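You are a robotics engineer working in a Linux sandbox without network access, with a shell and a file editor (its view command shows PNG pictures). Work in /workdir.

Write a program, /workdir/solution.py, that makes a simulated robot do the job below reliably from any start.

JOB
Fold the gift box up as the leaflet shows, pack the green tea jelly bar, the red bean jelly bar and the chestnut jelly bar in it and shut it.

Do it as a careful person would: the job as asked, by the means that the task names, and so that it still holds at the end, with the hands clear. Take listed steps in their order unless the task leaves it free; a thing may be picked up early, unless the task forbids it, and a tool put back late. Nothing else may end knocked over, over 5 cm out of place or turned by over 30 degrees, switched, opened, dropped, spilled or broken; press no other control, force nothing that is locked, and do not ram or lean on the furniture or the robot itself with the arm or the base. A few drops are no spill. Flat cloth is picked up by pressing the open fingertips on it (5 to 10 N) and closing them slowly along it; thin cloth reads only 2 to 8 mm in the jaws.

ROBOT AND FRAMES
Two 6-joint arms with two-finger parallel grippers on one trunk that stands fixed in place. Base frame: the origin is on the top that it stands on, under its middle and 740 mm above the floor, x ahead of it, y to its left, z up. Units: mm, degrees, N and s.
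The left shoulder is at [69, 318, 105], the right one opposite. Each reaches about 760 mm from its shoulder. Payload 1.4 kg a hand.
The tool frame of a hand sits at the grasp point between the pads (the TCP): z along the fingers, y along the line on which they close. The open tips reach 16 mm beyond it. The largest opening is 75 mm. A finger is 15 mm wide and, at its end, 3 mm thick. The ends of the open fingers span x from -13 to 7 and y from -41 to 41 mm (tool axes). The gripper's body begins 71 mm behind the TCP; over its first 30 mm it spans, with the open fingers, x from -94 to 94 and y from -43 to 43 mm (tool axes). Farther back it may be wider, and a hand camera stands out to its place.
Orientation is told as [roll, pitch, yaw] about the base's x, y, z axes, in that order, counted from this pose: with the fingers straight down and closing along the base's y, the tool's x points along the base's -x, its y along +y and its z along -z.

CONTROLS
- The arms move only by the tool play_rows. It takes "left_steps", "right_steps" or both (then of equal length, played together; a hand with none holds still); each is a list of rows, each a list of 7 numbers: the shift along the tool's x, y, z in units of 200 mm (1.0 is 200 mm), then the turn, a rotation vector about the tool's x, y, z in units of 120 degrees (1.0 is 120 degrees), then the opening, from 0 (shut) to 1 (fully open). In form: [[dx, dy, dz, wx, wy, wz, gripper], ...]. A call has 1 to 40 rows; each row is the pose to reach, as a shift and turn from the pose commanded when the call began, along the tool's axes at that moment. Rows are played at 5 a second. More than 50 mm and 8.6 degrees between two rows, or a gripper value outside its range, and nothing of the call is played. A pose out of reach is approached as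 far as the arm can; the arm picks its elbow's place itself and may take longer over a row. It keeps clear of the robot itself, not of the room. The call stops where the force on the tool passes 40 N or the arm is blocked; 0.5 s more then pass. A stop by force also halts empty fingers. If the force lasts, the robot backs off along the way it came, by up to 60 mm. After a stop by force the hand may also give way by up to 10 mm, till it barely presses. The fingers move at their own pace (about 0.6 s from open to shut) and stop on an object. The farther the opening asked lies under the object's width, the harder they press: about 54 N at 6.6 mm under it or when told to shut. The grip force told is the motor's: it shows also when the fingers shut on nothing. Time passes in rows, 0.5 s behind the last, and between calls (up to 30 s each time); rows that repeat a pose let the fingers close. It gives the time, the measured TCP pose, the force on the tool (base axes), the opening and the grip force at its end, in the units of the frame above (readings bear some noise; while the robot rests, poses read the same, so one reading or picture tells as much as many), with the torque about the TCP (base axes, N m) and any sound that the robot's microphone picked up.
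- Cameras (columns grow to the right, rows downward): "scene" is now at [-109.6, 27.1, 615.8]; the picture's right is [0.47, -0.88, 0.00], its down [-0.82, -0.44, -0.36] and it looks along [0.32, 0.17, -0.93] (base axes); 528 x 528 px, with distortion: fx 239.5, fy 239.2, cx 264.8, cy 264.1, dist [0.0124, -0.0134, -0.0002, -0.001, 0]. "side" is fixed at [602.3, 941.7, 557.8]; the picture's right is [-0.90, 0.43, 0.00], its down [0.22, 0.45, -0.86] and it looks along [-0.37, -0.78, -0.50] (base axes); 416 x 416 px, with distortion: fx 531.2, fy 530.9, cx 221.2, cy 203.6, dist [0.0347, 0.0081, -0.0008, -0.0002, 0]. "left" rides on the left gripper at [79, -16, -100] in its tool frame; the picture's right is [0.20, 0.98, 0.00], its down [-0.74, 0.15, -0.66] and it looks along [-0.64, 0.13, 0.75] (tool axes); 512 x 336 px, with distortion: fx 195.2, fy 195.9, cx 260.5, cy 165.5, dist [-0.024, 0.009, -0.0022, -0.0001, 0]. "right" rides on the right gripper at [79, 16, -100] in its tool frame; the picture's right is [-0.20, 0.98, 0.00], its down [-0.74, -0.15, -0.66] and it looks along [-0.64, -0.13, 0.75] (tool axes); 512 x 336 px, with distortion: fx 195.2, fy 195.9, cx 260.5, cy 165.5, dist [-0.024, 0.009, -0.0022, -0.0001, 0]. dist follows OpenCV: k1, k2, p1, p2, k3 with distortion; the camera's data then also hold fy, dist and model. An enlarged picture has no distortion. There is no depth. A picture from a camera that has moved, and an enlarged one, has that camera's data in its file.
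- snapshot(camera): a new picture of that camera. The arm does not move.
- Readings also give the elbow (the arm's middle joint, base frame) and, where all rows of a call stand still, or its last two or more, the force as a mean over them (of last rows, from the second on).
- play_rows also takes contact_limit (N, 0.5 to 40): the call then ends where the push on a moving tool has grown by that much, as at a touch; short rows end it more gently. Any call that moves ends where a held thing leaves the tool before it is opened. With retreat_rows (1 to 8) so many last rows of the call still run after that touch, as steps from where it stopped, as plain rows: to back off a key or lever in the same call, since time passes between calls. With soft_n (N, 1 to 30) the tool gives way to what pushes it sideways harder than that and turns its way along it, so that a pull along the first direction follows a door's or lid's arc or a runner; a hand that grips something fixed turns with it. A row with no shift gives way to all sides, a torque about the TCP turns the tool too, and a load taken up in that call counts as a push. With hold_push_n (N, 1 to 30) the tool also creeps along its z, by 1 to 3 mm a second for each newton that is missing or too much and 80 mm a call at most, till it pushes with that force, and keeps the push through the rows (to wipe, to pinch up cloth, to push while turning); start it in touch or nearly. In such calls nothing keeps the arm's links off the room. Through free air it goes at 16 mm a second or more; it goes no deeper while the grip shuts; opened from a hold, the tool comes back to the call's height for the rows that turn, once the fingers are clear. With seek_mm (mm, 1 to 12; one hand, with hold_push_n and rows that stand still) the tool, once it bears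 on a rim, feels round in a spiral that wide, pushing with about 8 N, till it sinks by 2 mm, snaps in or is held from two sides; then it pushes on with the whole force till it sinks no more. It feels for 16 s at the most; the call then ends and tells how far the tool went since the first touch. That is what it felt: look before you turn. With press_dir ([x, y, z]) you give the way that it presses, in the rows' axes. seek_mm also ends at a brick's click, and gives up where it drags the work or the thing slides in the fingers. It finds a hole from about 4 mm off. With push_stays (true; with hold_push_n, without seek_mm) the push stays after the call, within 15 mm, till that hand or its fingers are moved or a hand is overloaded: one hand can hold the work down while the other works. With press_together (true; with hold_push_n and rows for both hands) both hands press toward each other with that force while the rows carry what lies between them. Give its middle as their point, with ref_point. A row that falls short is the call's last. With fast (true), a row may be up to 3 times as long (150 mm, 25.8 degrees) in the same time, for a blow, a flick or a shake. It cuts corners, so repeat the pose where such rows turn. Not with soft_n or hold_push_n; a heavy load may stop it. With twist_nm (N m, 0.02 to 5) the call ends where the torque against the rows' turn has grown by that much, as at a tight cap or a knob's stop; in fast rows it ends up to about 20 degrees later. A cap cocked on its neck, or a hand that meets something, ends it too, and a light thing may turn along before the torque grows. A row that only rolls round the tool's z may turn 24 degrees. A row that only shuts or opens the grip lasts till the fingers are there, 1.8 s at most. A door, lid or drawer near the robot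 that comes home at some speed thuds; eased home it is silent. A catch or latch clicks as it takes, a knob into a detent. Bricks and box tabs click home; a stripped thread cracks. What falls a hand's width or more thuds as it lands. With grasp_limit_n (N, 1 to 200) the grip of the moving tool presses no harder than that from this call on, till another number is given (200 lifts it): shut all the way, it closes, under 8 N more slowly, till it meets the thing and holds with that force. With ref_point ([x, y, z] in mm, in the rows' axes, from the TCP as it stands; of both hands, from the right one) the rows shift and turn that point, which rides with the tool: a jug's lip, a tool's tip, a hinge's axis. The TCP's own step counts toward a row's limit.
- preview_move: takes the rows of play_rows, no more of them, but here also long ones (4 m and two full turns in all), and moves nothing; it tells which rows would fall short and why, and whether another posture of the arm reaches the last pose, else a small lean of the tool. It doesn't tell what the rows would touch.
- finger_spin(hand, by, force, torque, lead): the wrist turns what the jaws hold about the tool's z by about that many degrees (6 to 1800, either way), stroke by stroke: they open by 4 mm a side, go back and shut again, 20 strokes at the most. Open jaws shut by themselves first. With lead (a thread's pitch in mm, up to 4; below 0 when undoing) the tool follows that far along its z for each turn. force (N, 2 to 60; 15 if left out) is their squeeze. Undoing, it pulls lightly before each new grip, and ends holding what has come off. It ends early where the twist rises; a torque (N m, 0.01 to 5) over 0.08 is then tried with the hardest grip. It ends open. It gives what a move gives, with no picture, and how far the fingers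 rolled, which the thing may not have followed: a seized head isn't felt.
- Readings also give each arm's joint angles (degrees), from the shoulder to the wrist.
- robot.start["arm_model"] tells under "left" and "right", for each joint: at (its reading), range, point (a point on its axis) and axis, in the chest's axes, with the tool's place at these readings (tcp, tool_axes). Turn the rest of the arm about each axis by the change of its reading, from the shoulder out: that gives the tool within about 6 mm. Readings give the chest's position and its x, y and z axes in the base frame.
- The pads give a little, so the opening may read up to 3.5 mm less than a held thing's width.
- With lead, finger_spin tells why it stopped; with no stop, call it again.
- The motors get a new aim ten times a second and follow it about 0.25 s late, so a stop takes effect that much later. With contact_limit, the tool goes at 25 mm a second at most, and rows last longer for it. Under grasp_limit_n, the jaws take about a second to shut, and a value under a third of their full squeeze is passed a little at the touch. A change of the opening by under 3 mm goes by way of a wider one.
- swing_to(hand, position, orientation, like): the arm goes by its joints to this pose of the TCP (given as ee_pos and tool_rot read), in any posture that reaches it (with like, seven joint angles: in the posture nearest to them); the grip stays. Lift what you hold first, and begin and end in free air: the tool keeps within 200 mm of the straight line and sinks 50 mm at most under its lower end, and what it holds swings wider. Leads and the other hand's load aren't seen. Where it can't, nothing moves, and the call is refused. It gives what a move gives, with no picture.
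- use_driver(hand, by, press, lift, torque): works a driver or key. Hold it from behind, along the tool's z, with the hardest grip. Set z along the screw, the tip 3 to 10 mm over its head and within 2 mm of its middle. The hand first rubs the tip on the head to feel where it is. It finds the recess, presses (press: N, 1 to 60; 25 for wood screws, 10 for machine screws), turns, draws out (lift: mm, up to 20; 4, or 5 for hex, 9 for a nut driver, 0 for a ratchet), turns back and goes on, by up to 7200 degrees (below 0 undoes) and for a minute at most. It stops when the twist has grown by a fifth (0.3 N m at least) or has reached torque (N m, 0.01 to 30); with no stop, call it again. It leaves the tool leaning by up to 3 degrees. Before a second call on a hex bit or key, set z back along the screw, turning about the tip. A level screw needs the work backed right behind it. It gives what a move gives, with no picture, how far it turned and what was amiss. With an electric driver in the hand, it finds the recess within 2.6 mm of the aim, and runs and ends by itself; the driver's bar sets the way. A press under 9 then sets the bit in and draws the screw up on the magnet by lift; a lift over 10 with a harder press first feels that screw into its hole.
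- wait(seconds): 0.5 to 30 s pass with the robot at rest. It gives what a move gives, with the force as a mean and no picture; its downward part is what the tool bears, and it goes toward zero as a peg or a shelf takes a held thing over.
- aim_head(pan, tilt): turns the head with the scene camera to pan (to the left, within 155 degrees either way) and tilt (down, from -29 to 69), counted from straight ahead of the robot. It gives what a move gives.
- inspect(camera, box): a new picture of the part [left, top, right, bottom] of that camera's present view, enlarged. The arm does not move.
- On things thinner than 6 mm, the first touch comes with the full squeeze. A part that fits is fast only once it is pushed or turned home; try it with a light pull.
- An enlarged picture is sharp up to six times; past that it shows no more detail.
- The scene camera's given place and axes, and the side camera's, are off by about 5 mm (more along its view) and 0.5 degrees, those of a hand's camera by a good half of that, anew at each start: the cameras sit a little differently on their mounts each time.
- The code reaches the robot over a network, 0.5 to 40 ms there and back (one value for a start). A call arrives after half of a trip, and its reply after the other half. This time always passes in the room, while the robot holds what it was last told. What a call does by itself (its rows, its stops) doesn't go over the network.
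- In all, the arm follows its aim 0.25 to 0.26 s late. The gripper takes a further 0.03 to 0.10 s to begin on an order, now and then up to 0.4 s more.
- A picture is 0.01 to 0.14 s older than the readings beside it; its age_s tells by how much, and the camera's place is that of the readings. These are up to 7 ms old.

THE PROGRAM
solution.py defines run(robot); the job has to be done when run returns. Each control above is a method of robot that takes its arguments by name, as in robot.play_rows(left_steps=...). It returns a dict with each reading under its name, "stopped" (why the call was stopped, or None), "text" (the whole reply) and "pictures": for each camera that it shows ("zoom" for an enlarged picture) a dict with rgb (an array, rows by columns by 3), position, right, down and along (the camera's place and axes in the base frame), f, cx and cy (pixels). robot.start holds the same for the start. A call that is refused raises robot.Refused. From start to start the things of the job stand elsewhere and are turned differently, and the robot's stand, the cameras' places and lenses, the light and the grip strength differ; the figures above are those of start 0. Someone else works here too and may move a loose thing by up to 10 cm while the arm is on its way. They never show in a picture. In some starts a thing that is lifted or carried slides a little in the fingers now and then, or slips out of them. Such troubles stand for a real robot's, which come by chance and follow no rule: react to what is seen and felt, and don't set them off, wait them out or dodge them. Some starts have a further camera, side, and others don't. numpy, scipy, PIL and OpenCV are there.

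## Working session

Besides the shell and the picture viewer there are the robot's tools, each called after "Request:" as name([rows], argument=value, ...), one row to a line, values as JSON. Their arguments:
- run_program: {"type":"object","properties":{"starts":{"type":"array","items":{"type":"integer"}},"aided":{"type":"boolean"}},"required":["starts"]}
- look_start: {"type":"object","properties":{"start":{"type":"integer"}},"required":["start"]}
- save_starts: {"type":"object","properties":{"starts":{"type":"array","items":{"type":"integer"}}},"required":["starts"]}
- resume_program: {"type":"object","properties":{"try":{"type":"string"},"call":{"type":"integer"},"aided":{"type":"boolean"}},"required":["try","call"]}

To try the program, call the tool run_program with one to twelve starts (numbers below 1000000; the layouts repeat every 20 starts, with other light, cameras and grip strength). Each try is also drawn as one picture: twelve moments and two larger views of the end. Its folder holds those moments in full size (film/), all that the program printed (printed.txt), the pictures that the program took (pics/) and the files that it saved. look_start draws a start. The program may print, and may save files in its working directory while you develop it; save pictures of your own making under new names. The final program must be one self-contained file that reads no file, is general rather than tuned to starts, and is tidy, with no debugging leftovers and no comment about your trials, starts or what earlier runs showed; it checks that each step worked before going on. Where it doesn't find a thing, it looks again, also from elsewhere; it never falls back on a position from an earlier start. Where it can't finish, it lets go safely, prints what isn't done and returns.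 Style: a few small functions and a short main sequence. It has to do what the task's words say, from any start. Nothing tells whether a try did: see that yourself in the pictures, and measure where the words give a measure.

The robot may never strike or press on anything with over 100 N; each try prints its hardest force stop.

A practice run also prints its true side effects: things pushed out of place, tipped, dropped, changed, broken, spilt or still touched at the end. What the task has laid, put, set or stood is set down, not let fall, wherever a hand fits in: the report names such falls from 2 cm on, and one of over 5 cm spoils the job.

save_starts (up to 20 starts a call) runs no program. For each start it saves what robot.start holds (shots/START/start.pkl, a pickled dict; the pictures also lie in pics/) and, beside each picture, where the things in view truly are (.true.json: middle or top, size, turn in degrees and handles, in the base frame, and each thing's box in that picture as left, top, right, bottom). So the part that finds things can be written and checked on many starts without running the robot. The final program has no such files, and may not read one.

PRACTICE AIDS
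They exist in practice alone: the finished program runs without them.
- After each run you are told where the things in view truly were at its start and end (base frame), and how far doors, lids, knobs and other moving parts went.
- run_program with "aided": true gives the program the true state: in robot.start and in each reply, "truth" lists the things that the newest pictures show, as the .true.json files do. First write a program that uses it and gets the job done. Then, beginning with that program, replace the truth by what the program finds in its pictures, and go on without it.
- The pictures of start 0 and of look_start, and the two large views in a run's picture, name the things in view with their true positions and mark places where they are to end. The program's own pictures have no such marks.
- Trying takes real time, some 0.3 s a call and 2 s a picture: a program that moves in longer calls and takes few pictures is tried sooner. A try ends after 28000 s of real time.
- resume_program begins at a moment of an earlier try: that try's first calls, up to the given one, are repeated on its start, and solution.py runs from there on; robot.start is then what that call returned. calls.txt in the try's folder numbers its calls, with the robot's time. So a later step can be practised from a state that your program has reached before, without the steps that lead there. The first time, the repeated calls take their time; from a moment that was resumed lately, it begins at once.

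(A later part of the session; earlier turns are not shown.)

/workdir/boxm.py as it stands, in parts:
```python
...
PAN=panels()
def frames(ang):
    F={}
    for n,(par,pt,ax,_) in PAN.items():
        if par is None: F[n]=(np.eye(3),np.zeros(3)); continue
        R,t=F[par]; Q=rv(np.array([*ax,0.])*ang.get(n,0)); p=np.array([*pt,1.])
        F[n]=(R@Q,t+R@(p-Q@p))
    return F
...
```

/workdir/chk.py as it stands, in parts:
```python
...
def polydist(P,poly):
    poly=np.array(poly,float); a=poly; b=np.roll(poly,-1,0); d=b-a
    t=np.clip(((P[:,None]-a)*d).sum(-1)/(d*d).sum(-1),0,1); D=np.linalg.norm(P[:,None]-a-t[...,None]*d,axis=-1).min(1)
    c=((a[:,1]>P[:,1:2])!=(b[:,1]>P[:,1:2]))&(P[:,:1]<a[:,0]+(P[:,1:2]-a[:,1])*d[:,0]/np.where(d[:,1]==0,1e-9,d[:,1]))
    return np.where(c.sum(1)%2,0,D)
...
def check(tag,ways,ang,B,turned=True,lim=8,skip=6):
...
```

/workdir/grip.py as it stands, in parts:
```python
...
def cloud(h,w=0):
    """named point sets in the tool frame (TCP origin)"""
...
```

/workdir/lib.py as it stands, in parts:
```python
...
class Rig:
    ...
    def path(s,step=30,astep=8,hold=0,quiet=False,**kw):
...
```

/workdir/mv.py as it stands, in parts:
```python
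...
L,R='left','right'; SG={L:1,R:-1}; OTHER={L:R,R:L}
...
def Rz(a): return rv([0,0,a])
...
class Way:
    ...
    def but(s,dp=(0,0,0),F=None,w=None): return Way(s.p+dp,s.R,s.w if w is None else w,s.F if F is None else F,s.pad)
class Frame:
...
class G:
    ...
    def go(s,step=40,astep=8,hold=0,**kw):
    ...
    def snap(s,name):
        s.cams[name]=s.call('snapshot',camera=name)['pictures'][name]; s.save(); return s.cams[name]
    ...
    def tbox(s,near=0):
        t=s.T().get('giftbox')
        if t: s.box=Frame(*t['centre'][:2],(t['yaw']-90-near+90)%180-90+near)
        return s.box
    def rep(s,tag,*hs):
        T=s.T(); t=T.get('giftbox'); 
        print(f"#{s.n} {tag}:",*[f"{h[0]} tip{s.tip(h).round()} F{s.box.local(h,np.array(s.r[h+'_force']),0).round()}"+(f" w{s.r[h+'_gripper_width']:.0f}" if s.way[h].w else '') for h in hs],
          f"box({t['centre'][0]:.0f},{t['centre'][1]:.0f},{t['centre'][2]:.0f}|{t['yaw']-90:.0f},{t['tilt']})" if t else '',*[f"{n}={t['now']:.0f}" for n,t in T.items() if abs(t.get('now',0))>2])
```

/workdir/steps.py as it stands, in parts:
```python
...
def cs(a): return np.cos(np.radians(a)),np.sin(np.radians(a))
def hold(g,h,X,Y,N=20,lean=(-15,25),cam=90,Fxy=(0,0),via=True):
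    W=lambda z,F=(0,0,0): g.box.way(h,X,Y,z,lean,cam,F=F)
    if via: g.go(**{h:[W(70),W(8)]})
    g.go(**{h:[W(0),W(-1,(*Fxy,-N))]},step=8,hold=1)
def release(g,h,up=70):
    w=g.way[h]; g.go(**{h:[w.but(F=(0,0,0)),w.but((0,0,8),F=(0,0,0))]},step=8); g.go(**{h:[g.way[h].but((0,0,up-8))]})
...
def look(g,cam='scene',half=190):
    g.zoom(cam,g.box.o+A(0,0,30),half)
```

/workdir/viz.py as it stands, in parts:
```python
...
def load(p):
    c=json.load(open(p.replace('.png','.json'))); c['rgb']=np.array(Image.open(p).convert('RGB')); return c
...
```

Request:
resume_program(try="030_start0", call=26, aided=true)

```text
start 0: the program ran to its end; ended at 71 s after 26 calls; force stops 0; side effects: none; picture: runs/031_start0/film.png
truly, at the start (base frame, mm): gift box middle [205.0, 98.0, 1.0], turned 85.0 degrees; green tea jelly bar middle [217.0, 413.0, 13.0], turned 3.0 degrees; gift box inside top [201.0, 98.0, 2.0], turned 85.0 degrees; red bean jelly bar middle [217.0, 485.0, 13.0], turned -4.0 degrees; chestnut jelly bar middle [217.0, 557.0, 13.0], turned 2.0 degrees; sweets tray middle [217.0, 485.0, 6.0], turned 0.0 degrees; gift box left front ear middle [275.0, -26.0, 1.0], turned to -0.0 degrees (shut 90.0, open 0.0); gift box left inner wall middle [190.0, -80.0, 1.0], turned to 0.0 degrees (shut 90.0, open 0.0); gift box left wall top middle [192.0, -52.0, 1.0], turned to 0.0 degrees (shut 90.0, open 0.0); gift box left outer wall middle [195.0, -24.0, 1.0], turned to -0.0 degrees (shut 90.0, open 0.0); gift box right inner wall middle [221.0, 275.0, 1.0], turned to 0.0 degrees (shut 90.0, open 0.0); gift box right wall top middle [218.0, 248.0, 1.0], turned to 0.0 degrees (shut 90.0, open 0.0); gift box left back ear middle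 [115.0, -13.0, 1.0], turned to 0.0 degrees (shut 90.0, open 0.0); gift box front wall middle [287.0, 91.0, 1.0], turned to 0.0 degrees (shut 90.0, open 0.0); gift box right outer wall middle [216.0, 219.0, 1.0], turned to 0.0 degrees (shut 90.0, open 0.0); gift box right back ear middle [135.0, 222.0, 1.0], turned to 0.0 degrees (shut 90.0, open 0.0)
truly, at the end (base frame, mm): gift box middle [240.0, -1.0, 1.0], turned -93.0 degrees; green tea jelly bar middle [217.0, 413.0, 13.0], turned 3.0 degrees; gift box inside top [244.0, -1.0, 2.0], turned -93.0 degrees; red bean jelly bar middle [217.0, 485.0, 13.0], turned -4.0 degrees; chestnut jelly bar middle [217.0, 557.0, 13.0], turned 2.0 degrees; gift box right inner wall middle [229.0, -179.0, 2.0], turned to 0.0 degrees (shut 90.0, open 0.0); gift box left inner wall middle [250.0, 177.0, 1.0], turned to -0.0 degrees (shut 90.0, open 0.0); gift box right wall top middle [231.0, -151.0, 1.0], turned to 0.0 degrees (shut 90.0, open 0.0); gift box left wall top middle [248.0, 149.0, 1.0], turned to 0.0 degrees (shut 90.0, open 0.0); gift box left front ear middle [184.0, 120.0, 25.0], turned to -8.0 degrees (shut 90.0, open 0.0); gift box right outer wall middle [233.0, -123.0, 1.0], turned to 0.3 degrees (shut 90.0, open 0.0); gift box right front ear middle [170.0, -115.0, 25.0], turned to -8.0 degrees (shut 90.0, open 0.0); gift box left outer wall middle [246.0, 121.0, 1.0], turned to 0.2 degrees (shut 90.0, open 0.0); gift box right back ear middle [313.0, -123.0, 1.0], turned to 0.2 degrees (shut 90.0, open 0.0); gift box left back ear middle [327.0, 112.0, 1.0], turned to 0.2 degrees (shut 90.0, open 0.0); gift box right lid wing middle [398.0, -117.0, 1.0], turned to 0.1 degrees (shut 90.0, open 0.0)
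truly, parts that move: gift box left front ear turns from 90 (shut) to 0 (open) degrees: -0 at the start, -23 to -0 on the way, -8 at the end; gift box left inner wall turns from 90 (shut) to 0 (open) degrees: 0 at the start, 0 to 0 on the way, -0 at the end; gift box left wall top turns from 90 (shut) to 0 (open) degrees: 0 at the start, 0 to 0 on the way, 0 at the end; gift box left outer wall turns from 90 (shut) to 0 (open) degrees: -0 at the start, -0 to 0.2 on the way, 0.2 at the end; gift box right inner wall turns from 90 (shut) to 0 (open) degrees: 0 at the start, 0 to 0 on the way, 0 at the end; gift box right wall top turns from 90 (shut) to 0 (open) degrees: 0 at the start, 0 to 0 on the way, 0 at the end; gift box left back ear turns from 90 (shut) to 0 (open) degrees: 0 at the start, 0 to 0.2 on the way, 0.2 at the end; gift box front wall turns from 90 (shut) to 0 (open) degrees: 0 at the start, 0 to 148 on the way, 82.1 at the end
#27 s: r tip[21. 20. 21.] F[ 4. -0.  7.] l tip[-35.   9.  -5.] F[-6.  0. 29.] box(206,21,1|-8,0) front=148 Rfrontear=-23 Lfrontear=-23
#28 rest: r tip[71. 13. 42.] F[-1.  3. -1.] box(206,21,1|-8,0) front=82 Rfrontear=-8 Lfrontear=-8
(206.0, 21.0, -8.0)
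#36 pinch: l tip[56. 34. 24.] F[0. 0. 0.] box(207,21,1|-8,0) front=90 Lfrontear=-8 Rfrontear=-8
#38 turned: l tip[-30.  19.  25.] F[-0.  0.  2.] box(232,4,1|-249,0) front=90 Lfrontear=-8 Rfrontear=-8
(232.0, 4.0, -249.0)
#45 pinch: l tip[-30.  21.  23.] F[-0.  1.  1.] box(232,6,1|-249,0) front=90 Lfrontear=-8 Rfrontear=-8
!! ['left hand out of reach, approached as far as the arm can: row 10 (row 10: the arm would meet the other arm; short by 3.0 mm and 3.0 degrees)'] None
#46 turned: l tip[-19. -55.  23.] F[-0.  3. -0.] box(240,-1,1|-183,0) front=89 Lfrontear=-8 Rfrontear=-8
!! ['left hand out of reach, approached as far as the arm can: row 1 (row 1: the arm would meet the other arm; short by 5.0 mm and 3.0 degrees)'] None
!! ['left hand out of reach, approached as far as the arm can: row 1 (row 1: the arm would meet the other arm; short by 21.0 mm and 1.0 degrees)'] None
#52 end: box(240,-1,1|-183,0) Rfrontear=-8 Lfrontear=-8
```

```bash
cd /workdir; python3 viz.py last 3 420; cat runs/031_start0/calls.txt | tail -30 | cut -c1-150
```

```text
runs/031_start0 7
23 34.5 s play_rows
24 35.4 s play_rows
25 36.3 s play_rows
26 37.3 s play_rows
27 37.3 s inspect
28 39.6 s play_rows
29 42.0 s play_rows
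30 42.7 s play_rows
31 44.6 s play_rows
32 45.6 s aim_head
33 45.6 s snapshot
34 45.6 s inspect
35 47.5 s play_rows
36 48.8 s play_rows
37 52.6 s play_rows
38 53.7 s play_rows
39 54.8 s play_rows
40 55.7 s play_rows
41 55.7 s inspect
42 59.3 s play_rows
43 61.8 s play_rows
44 63.0 s play_rows
45 64.3 s play_rows
46 66.8 s play_rows
47 68.0 s play_rows
48 68.8 s play_rows
49 71.1 s play_rows
50 71.1 s inspect
51 71.2 s snapshot
52 71.2 s inspect
```

View /workdir/tmp/a.png

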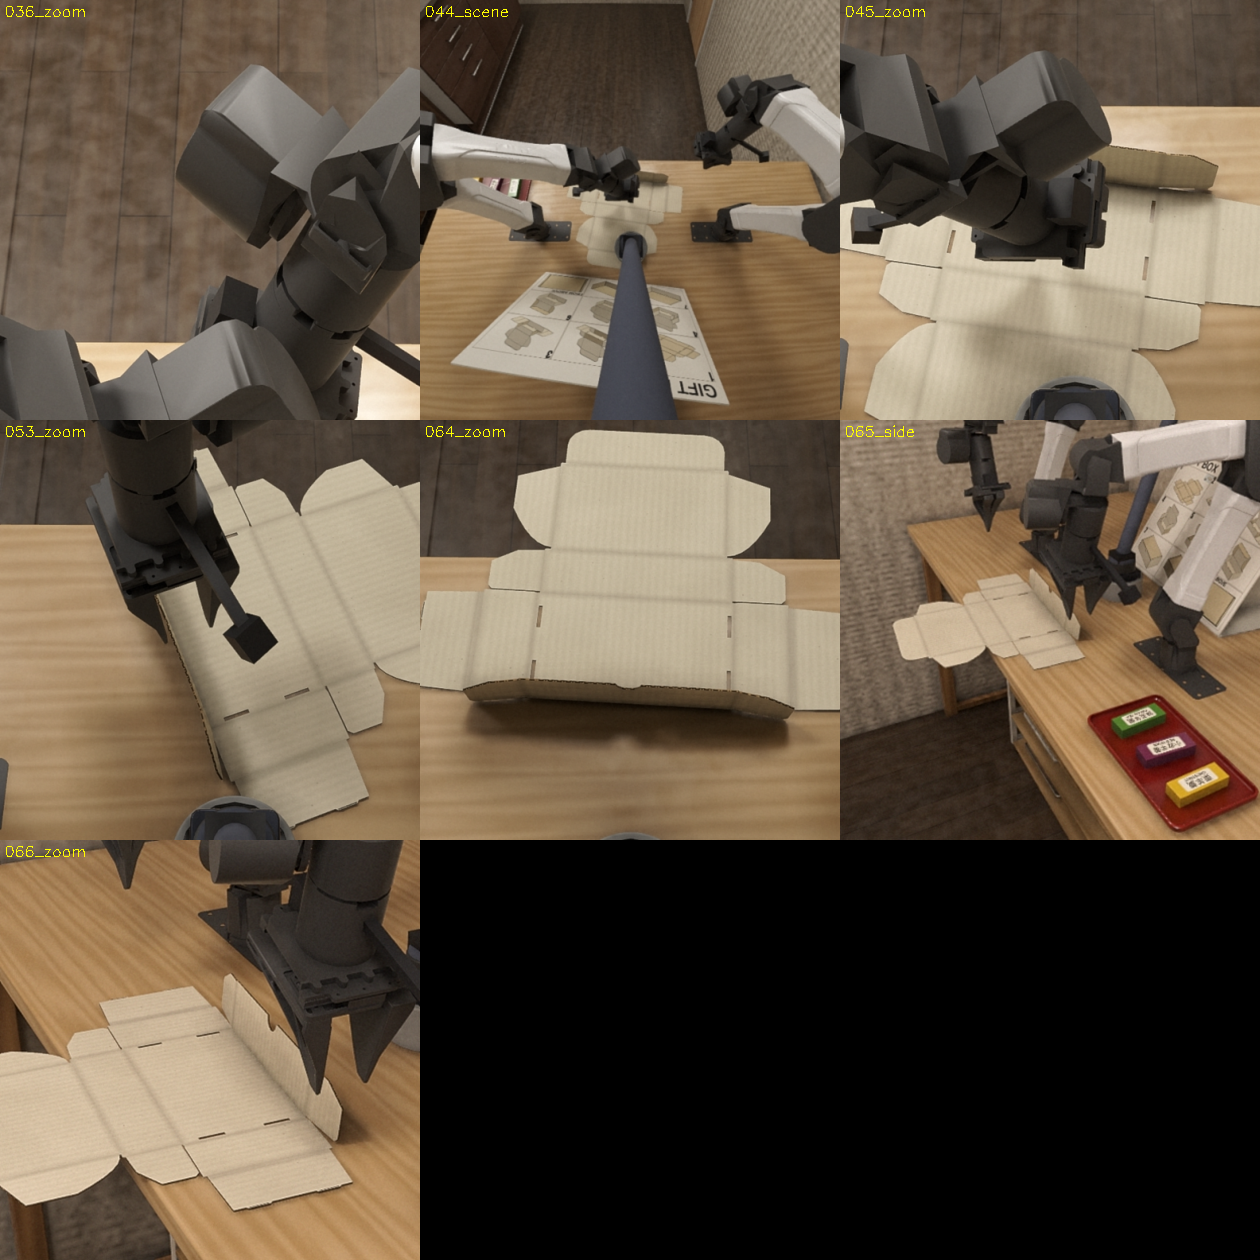

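```bash
cd /workdir; cat > t5.py <<'E'
from chk import *
import sys
for run,n in (('031',45),('031',46),('031',49),('030',26)):
    cmd,way=pickle.load(open(f'runs/{run}_start0/st{n}.pkl','rb'))
    print(run,n)
    for h in (L,R):
        q,e=K[h].ik(*cmd[h],A(-50*SG[h],40,90,60,90,0)); J=K[h].fk(q,True)[3]
        print(h,q.round(),cmd[h][0].round(),'J3..6',*J[2:].round())
E
python3 t5.py; grep -n "meet" -r runs/*/printed.txt | cut -c1-120 | head -20
```

```text
031 45
left [ 74.   5. 118.  56.  92. 276.] [183.  44.  45.] J3..6 [ 72. 258. 368.] [137.  29. 284.] [148. -10. 210.] [138.  28. 175.]
right [ 16. -24. 122.  74.  70. -69.] [ 229. -233.  129.] J3..6 [ -26. -324.  345.] [ 215. -256.  373.] [ 263. -243.  306.] [ 227. -240.  267.]
031 46
left [ 73.  28.  88.  64.  92. -19.] [180. -31.  45.] J3..6 [101. 162. 338.] [171. -74. 285.] [ 183. -113.  212.] [173. -75. 176.]
right [ 16. -24. 122.  74.  70. -69.] [ 229. -233.  129.] J3..6 [ -26. -324.  345.] [ 215. -256.  373.] [ 263. -243.  306.] [ 227. -240.  267.]
031 49
left [ 16. -23. 121.  76.  72. -72.] [230. 241. 129.] J3..6 [-20. 323. 348.] [221. 254. 374.] [266. 241. 305.] [229. 240. 267.]
right [ 16. -24. 122.  74.  70. -69.] [ 229. -233.  129.] J3..6 [ -26. -324.  345.] [ 215. -256.  373.] [ 263. -243.  306.] [ 227. -240.  267.]
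030 26
left [ 72.  -2. 146.  30.  94. -24.] [146. 129. -35.] J3..6 [ 63. 291. 369.] [122. 107. 207.] [137.  62. 137.] [128.  96.  98.]
right [ 57.  10. 117.  40.  69. -19.] [191. -18.  26.] J3..6 [  97. -244.  365.] [224. -51. 263.] [254.  -6. 199.] [226. -25. 159.]
runs/008_start0/printed.txt:20:!! ['right hand out of reach, approached as far as the arm can: row 10 (row 10: the arm w
runs/010_start0/printed.txt:12:!! ['right hand out of reach, approached as far as the arm can: row 2 (row 2: the arm wou
runs/010_start0/printed.txt:14:!! ['right hand out of reach, approached as far as the arm can: row 1 (row 1: the arm wou
runs/010_start0/printed.txt:16:!! ['right hand out of reach, approached as far as the arm can: row 1 (row 1: the arm wou
runs/011_start0/printed.txt:1:!! ["left hand out of reach, approached as far as the arm can: row 9 (row 9: the arm would
runs/013_start0/printed.txt:1:!! ['left hand out of reach, approached as far as the arm can: row 29 (row 29: the arm wou
runs/013_start0/printed.txt:12:!! ['left hand out of reach, approached as far as the arm can: row 11 (row 11: the arm wo
runs/013_start0/printed.txt:14:!! ['left hand out of reach, approached as far as the arm can: row 11 (row 11: the arm wo
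runs/013_start0/printed.txt:15:150 ang 0.6 tip [40.7 29.8 34.3] F [-1.   1.3  0.3] | !! ['left hand out of reach, approa
runs/013_start0/printed.txt:17:!! ['left hand out of reach, approached as far as the arm can: row 8 (row 8: the arm woul
runs/013_start0/printed.txt:18:170 ang 0.6 tip [42.2 30.1 36.5] F [-0.7  0.7  0.1] | !! ['left hand out of reach, approa
runs/013_start0/printed.txt:20:!! ['left hand out of reach, approached as far as the arm can: row 7 (row 7: the arm woul
runs/013_start0/printed.txt:21:190 ang 0.6 tip [39.8 30.9 34.1] F [-0.4 -0.2 -0.1] | !! ['left hand out of reach, approa
runs/016_start0/printed.txt:1:!! ["right hand out of reach, approached as far as the arm can: row 12 (row 12: the arm wo
runs/017_start0/printed.txt:1:!! ["right hand out of reach, approached as far as the arm can: row 7 (row 7: the arm woul
runs/020_start0/printed.txt:1:left hand would fall short: row 25, 26, 27, 28, 29, 30, 31, 32, 33, 34, 35, 36, 37, 38, 39
runs/020_start0/printed.txt:2:left hand would fall short: row 35, 36, 37, 38, 39 (row 35: the arm would meet the robot's
runs/025_start0/printed.txt:22:!! ['left hand out of reach, approached as far as the arm can: row 1 (row 1: the arm woul
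runs/025_start0/printed.txt:24:!! ['left hand out of reach, approached as far as the arm can: row 4 (row 4: the arm woul
runs/025_start0/printed.txt:25:!! ['left hand out of reach, approached as far as the arm can: row 1 (row 1: the arm woul
```

```bash
cd /workdir; cat > t4.py <<'E'
from chk import *
from steps import cs
B=Frame(240,0,0)
h=R
for th,r,Y,lean in [(-9,125,175,(0,60)),(-9,125,110,(0,60)),(0,125,85,(0,60)),(30,115,80,(12,58)),(60,105,75,(22,52)),(90,95,70,(28,45)),(115,85,70,(25,40))]:
    c,s=cs(th); w=B.way(h,56+r*c+2*s,Y,r*s-2*c,lean,180)
    check(f'{th} {lean}',{h:w,L:B.way(L,-15,45,0,(-12,25))},{'front':82,'back':max(th,0)},B,lim=8)
for th,r,Y,lean in [(55,75,60,(35,45)),(90,70,60,(28,40)),(120,65,50,(20,30)),(150,60,40,(10,20))]:
    c,s=cs(th); w=B.way(h,56+r*c+2*s,Y,r*s-2*c,lean,180)
    check(f'{th} {lean}',{h:w,L:B.way(L,0,175,0,(0,25))},{'front':82,'back':max(th,0)},B,lim=8)
E
python3 t4.py
```

```text
-9 (0, 60) | r q[-5. 45. 94. 48. 30. -9.] | l q[ 60.  -5. 138.  19.  88. -30.] | f+-base 5 | f--base 4 | hands 269
-9 (0, 60) | r q[  5.  42. 101.  29.  30.   9.] | f+-wingL -0 | l q[ 60.  -5. 138.  19.  88. -30.] | f+-base 5 | f--base 4 | hands 209
0 (0, 60) | r q[  8.  39. 101.  26.  31.  16.] | f+-lid 3 | f+-wingL 1 | f--lid 4 | f--wingL -1 | l q[ 60.  -5. 138.  19.  88. -30.] | f+-base 5 | f--base 4 | hands 184
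30 (12, 58) | r q[10. 39. 87. 57. 31.  8.] | f+-lid -1 | f+-wingL -1 | f--lid 3 | f--wingL -1 | l q[ 60.  -5. 138.  19.  88. -30.] | f+-base 5 | f--base 4 | hands 177
60 (22, 52) | r q[13. 36. 84. 74. 35.  6.] | f+-lid -1 | f+-wingL -1 | f--lid 0 | f--wingL -1 | l q[ 60.  -5. 138.  19.  88. -30.] | f+-base 5 | f--base 4 | hands 127
90 (28, 45) | r q[18. 30. 91. 76. 39.  9.] | f+-lid -1 | f+-wingL 3 | f--lid -1 | f--wingL -1 | l q[ 60.  -5. 138.  19.  88. -30.] | f+-base 5 | f--base 4 | hands 88
115 (25, 40) | r q[ 22.  21. 105.  66.  44.  17.] | f+-lid 3 | f--lid -0 | f--wingL 2 | l q[ 60.  -5. 138.  19.  88. -30.] | f+-base 5 | f--base 4 | body-lid -1 | body-tuck -1 | body-wingR -1 | motor-lid 2 | motor-tuck -1 | hands 73
55 (35, 45) | r q[17. 50. 71. 88. 38.  4.] IKFAIL | f+-lid -1 | f+-wingL -1 | f--lid -1 | f--wingL -1 | body-lid 5 | body-tuck 4 | body-wingL 1 | l q[ 25. -14. 143.  40.  68. -62.] | f+-innerR 5 | f--innerR 5 | hands 201
90 (28, 40) | r q[21. 32. 91. 72. 43. 14.] | f+-lid -1 | f--lid -1 | f--wingL 3 | l q[ 25. -14. 143.  40.  68. -62.] | f+-innerR 5 | f--innerR 5 | hands 188
120 (20, 30) | r q[ 28.  21. 103.  60.  54.  27.] | f+-lid 3 | f--lid 1 | l q[ 25. -14. 143.  40.  68. -62.] | f+-innerR 5 | f+-wingR -1 | f--innerR 5 | f--wingR -1 | body-wingR -0 | hands 178
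150 (10, 20) | r q[ 38.  14. 111.  50.  68.  39.] | f+-lid 8 | f--lid 6 | l q[ 25. -14. 143.  40.  68. -62.] | f+-innerR 5 | f--innerR 5 | hands 155
```

```bash
cd /workdir; cat >> steps.py <<'E'

def park(g,*hs):
    g.go(**{h:[g.way[h].but((0,0,max(0,80-g.way[h].p[2])),F=(0,0,0)),Frame(230,0,0).way(h,0,290,100,(0,15),130,g.way[h].w)] for h in hs})
def lidway(g,h,a,N=1.5):
    t=[-9,0,30,60,90,120,150]; I=lambda v: np.interp(a,t,v)
    r=I([125,125,115,105,90,70,60]); c,s=cs(a)
    return g.box.way(h,56+r*c+2*s,I([110,85,80,75,70,55,45]),r*s-2*c,(I([0,0,12,22,28,20,10]),I([60,60,58,52,45,30,20])),180,0,(-N*s,0,N*c))
def back(g,h=R):
    o=OTHER[h]; B=g.tbox()
    w=lidway(g,h,-9,0); out=w.but(B.R@A(0,SG[h]*75,0))
    g.go(**{h:[out.but((0,0,110)),out]})
    hold(g,o,-15,45,15,(-12,25)); g.rep('hold',o,h)
    g.go(**{h:[w]+[lidway(g,h,a) for a in (0,15,30,45,60)]},step=20); g.rep('60',h); look(g,'side')
    g.go(**{h:[lidway(g,h,a) for a in (75,90,100)]},step=20,hold=1); g.rep('100',h); look(g,'side')
    g.go(**{h:[lidway(g,h,a,0) for a in (90,75,60,45)]},step=30); g.rep('back',h)
    release(g,o,75); g.tbox(); g.go(**{o:[B.way(o,0,175,75,(0,30),130)]}); hold(g,o,0,175,20,(0,30),150); g.rep('hold',o,h)
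    g.go(**{h:[lidway(g,h,a) for a in (60,75,90,105,120,135)]},step=20); g.rep('135',h); look(g,'side')
    for a,N in ((145,3),(150,4),(155,6),(160,8)):
        g.go(**{h:[lidway(g,h,a,N)]},step=8,hold=1); g.rep(f'press{a}',h); look(g,'scene',100)
    g.go(**{h:[lidway(g,h,a,0) for a in (150,135,120,105,90,75,60)]},step=20); g.rep('rest',h); look(g,'side')
E
cat > solution.py <<'E'
import sys; sys.path.insert(0,'/workdir')
from steps import *
def run(robot):
    g=G(robot,at=('031',49)); g.snap('scene'); g.tbox(); look(g); park(g,L,R); g.rep('s',L,R); back(g)
E
```

```text
(no output)
```

Request:
resume_program(try="031_start0", call=49, aided=true)

```text
start 0: the program ran to its end; ended at 105 s after 29 calls; force stops 0; side effects: gift left inner is still touched; picture: runs/032_start0/film.png
truly, at the start (base frame, mm): gift box middle [205.0, 98.0, 1.0], turned 85.0 degrees; green tea jelly bar middle [217.0, 413.0, 13.0], turned 3.0 degrees; gift box inside top [201.0, 98.0, 2.0], turned 85.0 degrees; red bean jelly bar middle [217.0, 485.0, 13.0], turned -4.0 degrees; chestnut jelly bar middle [217.0, 557.0, 13.0], turned 2.0 degrees; sweets tray middle [217.0, 485.0, 6.0], turned 0.0 degrees; gift box left front ear middle [275.0, -26.0, 1.0], turned to -0.0 degrees (shut 90.0, open 0.0); gift box left inner wall middle [190.0, -80.0, 1.0], turned to 0.0 degrees (shut 90.0, open 0.0); gift box left wall top middle [192.0, -52.0, 1.0], turned to 0.0 degrees (shut 90.0, open 0.0); gift box left outer wall middle [195.0, -24.0, 1.0], turned to -0.0 degrees (shut 90.0, open 0.0); gift box right inner wall middle [221.0, 275.0, 1.0], turned to 0.0 degrees (shut 90.0, open 0.0); gift box right wall top middle [218.0, 248.0, 1.0], turned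 to 0.0 degrees (shut 90.0, open 0.0); gift box left back ear middle [115.0, -13.0, 1.0], turned to 0.0 degrees (shut 90.0, open 0.0); gift box front wall middle [287.0, 91.0, 1.0], turned to 0.0 degrees (shut 90.0, open 0.0); gift box right outer wall middle [216.0, 219.0, 1.0], turned to 0.0 degrees (shut 90.0, open 0.0); gift box right back ear middle [135.0, 222.0, 1.0], turned to 0.0 degrees (shut 90.0, open 0.0)
truly, at the end (base frame, mm): gift box middle [242.0, 3.0, 1.0], turned -90.0 degrees; green tea jelly bar middle [217.0, 413.0, 13.0], turned 3.0 degrees; gift box inside top [246.0, 3.0, 2.0], turned -90.0 degrees; red bean jelly bar middle [217.0, 485.0, 13.0], turned -4.0 degrees; chestnut jelly bar middle [217.0, 557.0, 13.0], turned 2.0 degrees; gift box left inner wall middle [244.0, 181.0, 1.0], turned to 0.8 degrees (shut 90.0, open 0.0); gift box left wall top middle [243.0, 153.0, 1.0], turned to -0.5 degrees (shut 90.0, open 0.0); gift box right lid wing middle [305.0, -104.0, 110.0], turned to 12.6 degrees (shut 90.0, open 0.0); gift box left outer wall middle [243.0, 125.0, 1.0], turned to -0.4 degrees (shut 90.0, open 0.0); gift box left front ear middle [174.0, 121.0, 22.0], turned to -6.7 degrees (shut 90.0, open 0.0); gift box left back ear middle [305.0, 120.0, 25.0], turned to -7.1 degrees (shut 90.0, open 0.0); gift box lid middle [309.0, 2.0, 108.0], turned to 2.5 degrees (shut 90.0, open 0.0); gift box right back ear middle [304.0, -115.0, 25.0], turned to -7.1 degrees (shut 90.0, open 0.0); gift box tuck flap middle [315.0, 2.0, 185.0], turned to 0.3 degrees (shut 90.0, open 0.0); gift box back wall middle [302.0, 2.0, 27.0], turned to 82.9 degrees (shut 90.0, open 0.0); gift box left lid wing middle [310.0, 109.0, 110.0], turned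 to 0.1 degrees (shut 90.0, open 0.0)
truly, parts that move: gift box left front ear turns from 90 (shut) to 0 (open) degrees: -0 at the start, -23 to -0 on the way, -6.7 at the end; gift box left inner wall turns from 90 (shut) to 0 (open) degrees: 0 at the start, 0 to 0.8 on the way, 0.8 at the end; gift box left wall top turns from 90 (shut) to 0 (open) degrees: 0 at the start, -0.6 to 0 on the way, -0.5 at the end; gift box left outer wall turns from 90 (shut) to 0 (open) degrees: -0 at the start, -0.4 to 0.2 on the way, -0.4 at the end; gift box right inner wall turns from 90 (shut) to 0 (open) degrees: 0 at the start, 0 to 0 on the way, 0 at the end; gift box right wall top turns from 90 (shut) to 0 (open) degrees: 0 at the start, 0 to 0 on the way, 0 at the end; gift box left back ear turns from 90 (shut) to 0 (open) degrees: 0 at the start, -21.9 to 0.2 on the way, -7.1 at the end; gift box front wall turns from 90 (shut) to 0 (open) degrees: 0 at the start, 0 to 148 on the way, 60.6 at the end
#52 s: l tip[-29. 289.  99.] F[-1. -0. -1.] w36 r tip[  5. 288.  99.] F[-1.  1.  0.] box(240,-1,1|-183,0) Rfrontear=-8 Lfrontear=-8
#55 hold: l tip[-20.  48.  -0.] F[-1.  2. 17.] r tip[180. 186. -20.] F[1. 1. 1.] box(239,-1,1|-183,0) front=82 Rfrontear=-8 Lfrontear=-8
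#56 60: r tip[112.  82.  87.] F[-1.  2. -1.] box(244,2,1|-180,0) Llidwing=18 front=82 Rfrontear=-8 lid=8 back=63
#59 100: r tip[47. 64. 84.] F[2. 0. 1.] box(244,2,1|-180,0) Llidwing=18 front=82 Rfrontear=-8 lid=4 back=102 tuckflap=-7
#61 back: r tip[134.  77.  77.] F[-1. -1.  1.] box(244,2,1|-180,0) Llidwing=18 front=82 Rfrontear=-8 back=56
#66 hold: l tip[ -4. 176.  -2.] F[ 0. -1. 20.] r tip[127.  87.  77.] F[-1. -0.  0.] box(243,3,1|-180,0) Llidwing=18 Rfrontear=-8 back=55
#67 135: r tip[ 7. 53. 47.] F[1. 1. 2.] box(243,3,1|-180,0) Llidwing=18 lid=4 back=135 Rfrontear=-8
#69 press145: r tip[-1. 52. 38.] F[3. 0. 3.] box(243,3,1|-180,0) Llidwing=18 lid=10 Rbackear=-4 back=142 Lbackear=-4 Rfrontear=-8 front=82
#71 press150: r tip[-4. 52. 32.] F[-0.  0.  4.] box(243,3,1|-180,0) Llidwing=15 lid=14 back=146 Rbackear=-8 Lbackear=-8 front=81 Rfrontear=-8
#73 press155: r tip[-6. 52. 29.] F[2. 1. 5.] box(243,3,1|-180,0) Llidwing=10 lid=12 back=149 Rbackear=-15 Lbackear=-15 front=79 Rfrontear=-8
#75 press160: r tip[-7. 52. 25.] F[2. 1. 7.] box(243,3,1|-180,0) Llidwing=10 lid=15 back=151 Lbackear=-22 Rbackear=-22 front=61
#77 rest: r tip[108.  75.  91.] F[ 0. -0. -0.] box(242,3,1|-180,0) Llidwing=13 Rfrontear=-7 Rbackear=-7 lid=2 Lbackear=-7 back=83
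```

```bash
cd /workdir
cat >> chk.py <<'E'
def clear(h,w,ang,B,skip=()):
    Rb=Rz(B.yaw+180); F=boxm.frames(ang); C=grip_cache(h,round(w.w))
    P=(C-w.t)@w.R.T+w.p; P=P[np.linalg.norm(P-w.p,axis=1)>16]; best=(99,'')
    T=P[P[:,0]<335]
    if len(T): best=min(best,(T[:,2].min(),'table'))
    Q=(P-B.o)@Rb
    for pn,(Rp,t) in F.items():
        if pn in skip: continue
        X=(Q-t)@Rp; near=np.abs(X[:,2]-1)<best[0]+1
        if near.any(): best=min(best,((np.hypot(polydist(X[near,:2],boxm.PAN[pn][3]),X[near,2]-1)-1).min(),pn))
    return best
import functools
@functools.cache
def grip_cache(h,w): return np.vstack(list(grip.cloud(h,w).values()))[::2]
def margin(h,w):
    q,e=K[h].ik(w.p-w.R@w.t,w.R,A(-50*SG[h],40,90,60,90,0)); return -9 if e>1 else K[h].margin(q).min()
def table(tag,h,f,ang,B,skip,lxs=(-40,-30,-20,-10,0,10),lys=(0,15,30,45,55)):
    print(tag,'lx:',lxs)
    for ly in lys:
        row=[]
        for lx in lxs:
            w=f((lx,ly)); d,n=clear(h,w,ang,B,skip); row.append(f"{d:3.0f}{n[:5]:5s}"+('!' if margin(h,w)<4 else ' '))
        print('  ly',f'{ly:2d}',*row)
E
cat > t4.py <<'E'
from chk import *
from steps import cs
B=Frame(240,0,0); h=R
for cam in (90,135,180):
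  for a in (-15,60,150):
    c,s=cs(a); X=60-(38*s-5*c); Y=93+38*c+5*s
    table(f'cam{cam} ear{a}',h,lambda l:B.way(h,X,Y,22,l,cam),{'front':82,'back':82,'bearL':max(a,0)},B,('bearL','base','outerL','topL','innerL'),lys=(15,30,45,55))
E
python3 t4.py
```

```text
cam90 ear-15 lx: (-40, -30, -20, -10, 0, 10)
  ly 15   1wingL   -1wingL   -1wingL   -1lid     -1wingL   -1lid   
  ly 30   6wingL    0wingL   -1wingL   -1wingL   -1wingL   -1wingL 
  ly 45  -6table    5table   -1wingL   -1wingL   -1wingL   -1wingL 
  ly 55 -31table! -20table  -11table   -3table    2table    1table 
cam90 ear60 lx: (-40, -30, -20, -10, 0, 10)
  ly 15  17fearL   27table   28table   16wingL   -1wingL   -1wingL 
  ly 30  20fearL   24table   25table   18wingL   -0wingL    1wingL 
  ly 45  -6table!   5table   16table   22wingL    2wingL    1wingL 
  ly 55 -31table! -20table! -11table   -3table    2table    1table 
cam90 ear150 lx: (-40, -30, -20, -10, 0, 10)
  ly 15  12front   22back    20back     8wingL   -0wingL   -1lid   
  ly 30  10front   21back    19back     6wingL   -1wingL   -1lid   
  ly 45  -6table    5table   16table    4wingL   -1wingL   -1lid   
  ly 55 -31table! -20table  -11table   -3table   -1wingL   -1wingL 
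cam135 ear-15 lx: (-40, -30, -20, -10, 0, 10)
  ly 15  -1wingL   -1wingL   -1wingL   -1wingL   -1wingL   -1wingL 
  ly 30  -1wingL   -1wingL   -1wingL   -1wingL   -0wingL    5wingL 
  ly 45 -12table    0wingL    2wingL    9wingL   15wingL   23table 
  ly 55 -32table  -15table    1table   16table   20table   20table 
cam135 ear60 lx: (-40, -30, -20, -10, 0, 10)
  ly 15  24table   13wingL   -1wingL   -1wingL   -1wingL   -1wingL 
  ly 30  14table   15wingL   -1wingL   -1wingL   -1wingL   -1wingL 
  ly 45 -12table!   7table    7wingL   -1wingL   -1wingL   -1wingL 
  ly 55 -32table! -15table    1table    8wingL   -1wingL   -1wingL 
cam135 ear150 lx: (-40, -30, -20, -10, 0, 10)
  ly 15  19back     6lid     -1lid     -1lid     -1lid     -1lid   
  ly 30  12fearL    6wingL   -1lid     -1wingL   -1lid     -1wingL 
  ly 45 -12table    4wingL   -1lid     -1wingL   -1wingL   -1back  
  ly 55 -32table! -15table   -1wingL   -1wingL   -1wingL   -1lid   
cam180 ear-15 lx: (-40, -30, -20, -10, 0, 10)
  ly 15  -1wingL   -1wingL   -1wingL   -1wingL   -1wingL    7wingL 
  ly 30  12wingL   11wingL    8wingL    6wingL    6wingL   13wingL 
  ly 45  19table   21table   22table   24table   24table   22table 
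  ly 55   9table   19table   20table   22table   22table   20table 
cam180 ear60 lx: (-40, -30, -20, -10, 0, 10)
  ly 15  22wingL    2wingL   -1wingL   -1wingL   -1wingL   -1wingL 
  ly 30  21table    9wingL    0wingL   -0wingL    1wingL    1wingL 
  ly 45  19table!  21table   18wingL   18wingL   19wingL   18wingL 
  ly 55   9table!  19table   20table   22table   22table   20table 
cam180 ear150 lx: (-40, -30, -20, -10, 0, 10)
  ly 15  11wingL   -1wingL   -1lid     -1wingL   -1lid     -1lid   
  ly 30   5wingL   -1lid     -1wingL   -1lid     -1lid     -1lid   
  ly 45   5wingL   -1wingL   -1wingL   -1wingL   -1wingL   -1back  
  ly 55   6wingL!  -1wingL   -1wingL   -1wingL   -1wingL   -1back  
```

```bash
cd /workdir; cat > t4.py <<'E'
from chk import *
from steps import cs
B=Frame(240,0,0); h=R
for a,cam in ((25,165),(50,140),(75,110),(100,90)):
    c,s=cs(a); X=60-(38*s-5*c); Y=93+38*c+5*s
    table(f'cam{cam} ear{a}',h,lambda l:B.way(h,X,Y,22,l,cam),{'front':82,'back':82,'bearL':max(a,0)},B,('bearL','base','outerL','topL','innerL'),lys=(20,30,40,48))
for a,cam in ((-15,90),(60,90),(150,90)):
    c,s=cs(a); X=-60+(38*s-5*c); Y=93+38*c+5*s
    table(f'front cam{cam} ear{a}',h,lambda l:B.way(h,X,Y,22,l,cam),{'front':82,'back':82,'fearL':max(a,0),'bearL':85},B,('fearL','base','outerL','topL','innerL'),lys=(10,20,30),lxs=(-20,-10,0,10,20))
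E
python3 t4.py
```

```text
cam165 ear25 lx: (-40, -30, -20, -10, 0, 10)
  ly 20  10wingL   -1wingL   -1wingL   -1wingL   -1wingL   -1wingL 
  ly 30  16wingL    0wingL    0wingL    1wingL    1wingL    4wingL 
  ly 40  10table   13wingL   12wingL   14wingL   17wingL   20wingL 
  ly 48  -0table   20table   21wingL   22table   24table   24table 
cam140 ear50 lx: (-40, -30, -20, -10, 0, 10)
  ly 20  24table    6wingL   -1wingL   -1wingL   -1wingL   -1wingL 
  ly 30  15table    6wingL   -1wingL   -1wingL   -1wingL   -1wingL 
  ly 40  -2table   17wingL    2wingL   -1wingL   -1wingL   -1wingL 
  ly 48 -17table!   2table   12wingL   -1wingL   -1wingL    2wingL 
cam110 ear75 lx: (-40, -30, -20, -10, 0, 10)
  ly 20  16fearL   25table   20lid     -0lid     -1lid     -1wingL 
  ly 30  16table   24table   21wingL   -1wingL   -1lid     -1wingL 
  ly 40  -5table   13table   23wingL    1wingL   -1wingL   -1wingL 
  ly 48 -22table!  -6table   10table    6wingL   -1wingL   -1wingL 
cam90 ear100 lx: (-40, -30, -20, -10, 0, 10)
  ly 20  11fearL   25fearL   27table   22wingL    5wingL    1wingL 
  ly 30  10fearL   23fearL   25table   22wingL    5wingL    0wingL 
  ly 40   6table   18table   23table   23wingL    6wingL    0wingL 
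  ly 48 -14table!  -2table    8table   16table    6wingL    1wingL 
front cam90 ear-15 lx: (-20, -10, 0, 10, 20)
  ly 10  14front   10front    8front    7front    7front 
  ly 20  20front   17front   16front   15front   15front 
  ly 30  25table   24front   22front   22front   22front 
front cam90 ear60 lx: (-20, -10, 0, 10, 20)
  ly 10   7front   14front   20front   23bearL   17bearL 
  ly 20   9front   16front   22front   25bearL   19bearL 
  ly 30  13front   19front   25front   27bearL   18wingL 
front cam90 ear150 lx: (-20, -10, 0, 10, 20)
  ly 10  -1front    5front   12front   18front   20tuck  
  ly 20  -1front    4front   11front   17front   20front 
  ly 30  -1front    2front    9front   16front   16bearL 
```

```bash
cd /workdir; cat >> steps.py <<'E'

def hold2(g,h,N=22):
    W=lambda z,F=(0,0,0): g.box.way(h,0,45+z*.27,z,(-20,15),180,F=F).but(g.box.R@A(-z*.2,0,0))
    g.go(**{h:[W(85),W(8)]}); g.go(**{h:[W(0),W(-1,(0,0,-N))]},step=8,hold=1)
def earway(g,h,a,back,N=1.2,z=22):
    m=1 if back else -1; c,s=cs(a); I=lambda v: np.interp(a,[-15,25,50,75,100,150],v)
    lean,cam=((I([-5,-25,-30,-27,-24,-24]),I([48,46,40,33,28,25])),I([180,160,135,110,90,90])) if back else ((I([0,0,0,0,3,8]),26),90)
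    return g.box.way(h,m*(60-38*s+4*c),93+38*c+4*s,z,lean,cam,0,(-m*N*c,-N*s,0))
def ears(g,h):
    B=g.tbox()
    for back in (0,1):
        w=earway(g,h,-28,back,0); d=B.R@A(0,SG[h]*45,20) if back else A(0,0,55)
        g.go(**{h:[w.but(d+A(0,0,30)),w.but(d),w]})
        g.go(**{h:[earway(g,h,a,back) for a in range(-15,151,15)]},step=20); g.rep('ear',h)
        g.go(**{h:[earway(g,h,160,back,2)]},step=20,hold=1); g.rep('ear',h); look(g,'side',130)
        w=earway(g,h,140,back,0); g.go(**{h:[w,earway(g,h,140,back,0,62).but(B.R@A(-10*back,0,0))]},step=20); g.rep('rest',h)
        if back: g.go(**{h:[g.way[h].but(B.R@A(-25,0,25)),g.way[h].but(B.R@A(-25,SG[h]*100,25))]})
E
cat > solution.py <<'E'
import sys; sys.path.insert(0,'/workdir')
from steps import *
def run(robot):
    g=G(robot,at=('032',71)); g.snap('scene'); g.tbox(); h=R
    g.go(**{h:[lidway(g,h,a,0) for a in (140,120,105,90,75,60)]},step=20); g.go(right=[g.way[R].but((0,-90,0))]); g.rep('rest',h)
    release(g,L); g.tbox(); hold2(g,L); g.rep('hold',L)
    ears(g,R); release(g,L); park(g,L); look(g); g.tbox(); hold2(g,R); ears(g,L); g.rep('end'); look(g); look(g,'side')
E
```

```text
(no output)
```

Request:
resume_program(try="032_start0", call=71, aided=true)

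```text
start 0: the program ran to its end; ended at 163 s after 38 calls; force stops 1, the hardest at 40 N; side effects: gift is still touched; picture: runs/033_start0/film.png
truly, at the start (base frame, mm): gift box middle [205.0, 98.0, 1.0], turned 85.0 degrees; green tea jelly bar middle [217.0, 413.0, 13.0], turned 3.0 degrees; gift box inside top [201.0, 98.0, 2.0], turned 85.0 degrees; red bean jelly bar middle [217.0, 485.0, 13.0], turned -4.0 degrees; chestnut jelly bar middle [217.0, 557.0, 13.0], turned 2.0 degrees; sweets tray middle [217.0, 485.0, 6.0], turned 0.0 degrees; gift box left front ear middle [275.0, -26.0, 1.0], turned to -0.0 degrees (shut 90.0, open 0.0); gift box left inner wall middle [190.0, -80.0, 1.0], turned to 0.0 degrees (shut 90.0, open 0.0); gift box left wall top middle [192.0, -52.0, 1.0], turned to 0.0 degrees (shut 90.0, open 0.0); gift box left outer wall middle [195.0, -24.0, 1.0], turned to -0.0 degrees (shut 90.0, open 0.0); gift box right inner wall middle [221.0, 275.0, 1.0], turned to 0.0 degrees (shut 90.0, open 0.0); gift box right wall top middle [218.0, 248.0, 1.0], turned to 0.0 degrees (shut 90.0, open 0.0); gift box left back ear middle [115.0, -13.0, 1.0], turned to 0.0 degrees (shut 90.0, open 0.0); gift box front wall middle [287.0, 91.0, 1.0], turned to 0.0 degrees (shut 90.0, open 0.0); gift box right outer wall middle [216.0, 219.0, 1.0], turned to 0.0 degrees (shut 90.0, open 0.0); gift box right back ear middle [135.0, 222.0, 1.0], turned to 0.0 degrees (shut 90.0, open 0.0)
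truly, at the end (base frame, mm): gift box middle [243.0, 1.0, 1.0], turned -89.0 degrees; green tea jelly bar middle [217.0, 413.0, 13.0], turned 3.0 degrees; gift box inside top [247.0, 1.0, 2.0], turned -89.0 degrees; red bean jelly bar middle [217.0, 485.0, 13.0], turned -4.0 degrees; chestnut jelly bar middle [217.0, 557.0, 13.0], turned 2.0 degrees; gift box front wall middle [184.0, 0.0, 26.0], turned to 82.0 degrees (shut 90.0, open 0.0); gift box right back ear middle [292.0, -96.0, 34.0], turned to 79.2 degrees (shut 90.0, open 0.0); gift box right outer wall middle [245.0, -121.0, 1.0], turned to 0.7 degrees (shut 90.0, open 0.0); gift box back wall middle [313.0, 2.0, 24.0], turned to 59.6 degrees (shut 90.0, open 0.0); gift box right front ear middle [186.0, -118.0, 25.0], turned to 1.0 degrees (shut 90.0, open 0.0); gift box left inner wall middle [241.0, 179.0, 2.0], turned to 0.6 degrees (shut 90.0, open 0.0); gift box left wall top middle [241.0, 151.0, 1.0], turned to 1.2 degrees (shut 90.0, open 0.0); gift box right wall top middle [245.0, -149.0, 2.0], turned to 1.2 degrees (shut 90.0, open 0.0); gift box left front ear middle [184.0, 118.0, 25.0], turned to 4.1 degrees (shut 90.0, open 0.0); gift box left outer wall middle [242.0, 123.0, 1.0], turned to 0.4 degrees (shut 90.0, open 0.0); gift box left back ear middle [290.0, 100.0, 34.0], turned to 79.3 degrees (shut 90.0, open 0.0)
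truly, parts that move: gift box left front ear turns from 90 (shut) to 0 (open) degrees: -0 at the start, -8 to 19.7 on the way, 4.1 at the end; gift box left inner wall turns from 90 (shut) to 0 (open) degrees: 0 at the start, 0 to 0.8 on the way, 0.6 at the end; gift box left wall top turns from 90 (shut) to 0 (open) degrees: 0 at the start, -0.6 to 1.4 on the way, 1.2 at the end; gift box left outer wall turns from 90 (shut) to 0 (open) degrees: -0 at the start, -0.3 to 1.2 on the way, 0.4 at the end; gift box right inner wall turns from 90 (shut) to 0 (open) degrees: 0 at the start, 0 to 0.2 on the way, 0.2 at the end; gift box right wall top turns from 90 (shut) to 0 (open) degrees: 0 at the start, 0 to 3.1 on the way, 1.2 at the end; gift box left back ear turns from 90 (shut) to 0 (open) degrees: 0 at the start, -8.5 to 155 on the way, 79.3 at the end; gift box front wall turns from 90 (shut) to 0 (open) degrees: 0 at the start, 0 to 107.7 on the way, 82 at the end
IK! right [ 353.2 -162.    89.9] [ 1.2 37.  81.1 89.  38.7 -9.2] 0
IK! right [ 353.2 -162.    89.9] [ 1.2 37.  81.1 89.  38.7 -9.2] 0
#74 rest: r tip[111. 163.  90.] F[ 3.  0. -1.] box(243,3,1|-180,0) Llidwing=15 Rfrontear=-8
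#78 hold: l tip[-8. 51. -6.] F[ 1. -1. 21.] box(242,3,1|-180,0) front=81 Llidwing=15 Rfrontear=-8 back=73
#80 ear: r tip[-59.  79.  20.] F[-2.  4.  1.] box(243,3,2|-180,1) Lfrontear=16 front=108 Louter=-4 Rfrontear=-8 back=72 Lwalltop=3
#81 ear: r tip[-64.  71.  21.] F[-4.  2.  0.] box(243,3,2|-180,0) Lfrontear=16 front=103 Rfrontear=-8 back=72 Lwalltop=2
#84 rest: r tip[-40.  68.  60.] F[-1. -0. -1.] box(243,3,1|-180,0) front=84 Rfrontear=-8 back=72
#86 ear: r tip[41. 60. 25.] F[ 0.  2. -1.] box(243,3,1|-180,0) Lbackear=148 front=82 back=63 Rfrontear=-8 Llidwing=54
#87 ear: r tip[50. 55. 28.] F[-1.  1.  1.] box(243,3,1|-180,0) Lbackear=155 back=60 front=82 Rfrontear=-8 Llidwing=54
#89 rest: r tip[22. 67. 59.] F[ 1. -1. -0.] box(243,3,1|-180,0) Lbackear=81 front=82 Rfrontear=-8 Llidwing=54 back=60
#98 ear: l tip[-67. 106.  18.] F[-2. 10.  7.] box(244,2,1|-180,0) Rfrontear=20 front=95 Lbackear=79 back=60
#99 ear: l tip[-69. 106.  18.] F[ 0. 10.  8.] box(243,1,1|-180,0) Rfrontear=15 front=94 Lbackear=79 back=60
#101 rest: l tip[-40.  76.  58.] F[ 0.  1. -0.] box(244,1,1|-180,0) Rfrontear=4 front=84 Lbackear=79 back=60
!! [] stopped in row 15 (right hand): the force on the tool passed its limit at 40 N (the readings are from after the stop); the commanded pose is now the measured one
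#103 ear: l tip[41. 60. 25.] F[-1.  1.  0.] box(243,1,1|-179,0) Rbackear=147 front=82 Lbackear=79 back=64 Rfrontear=4
#104 ear: l tip[49. 54. 28.] F[-1.  0.  0.] box(243,1,1|-179,0) Rbackear=155 front=82 back=60 Lbackear=79
#106 rest: l tip[22. 66. 60.] F[-0.  1. -2.] box(243,1,1|-179,0) Rbackear=81 front=82 Lbackear=79 back=60 Rfrontear=4
#107 end: box(243,1,1|-179,0) front=82 Lbackear=79 back=60 Rfrontear=4 Rbackear=79
```

```bash
cd /workdir; python3 viz.py last 4 400; ls runs | tail -3
```

```text
runs/033_start0 9
031_start0
032_start0
033_start0
```

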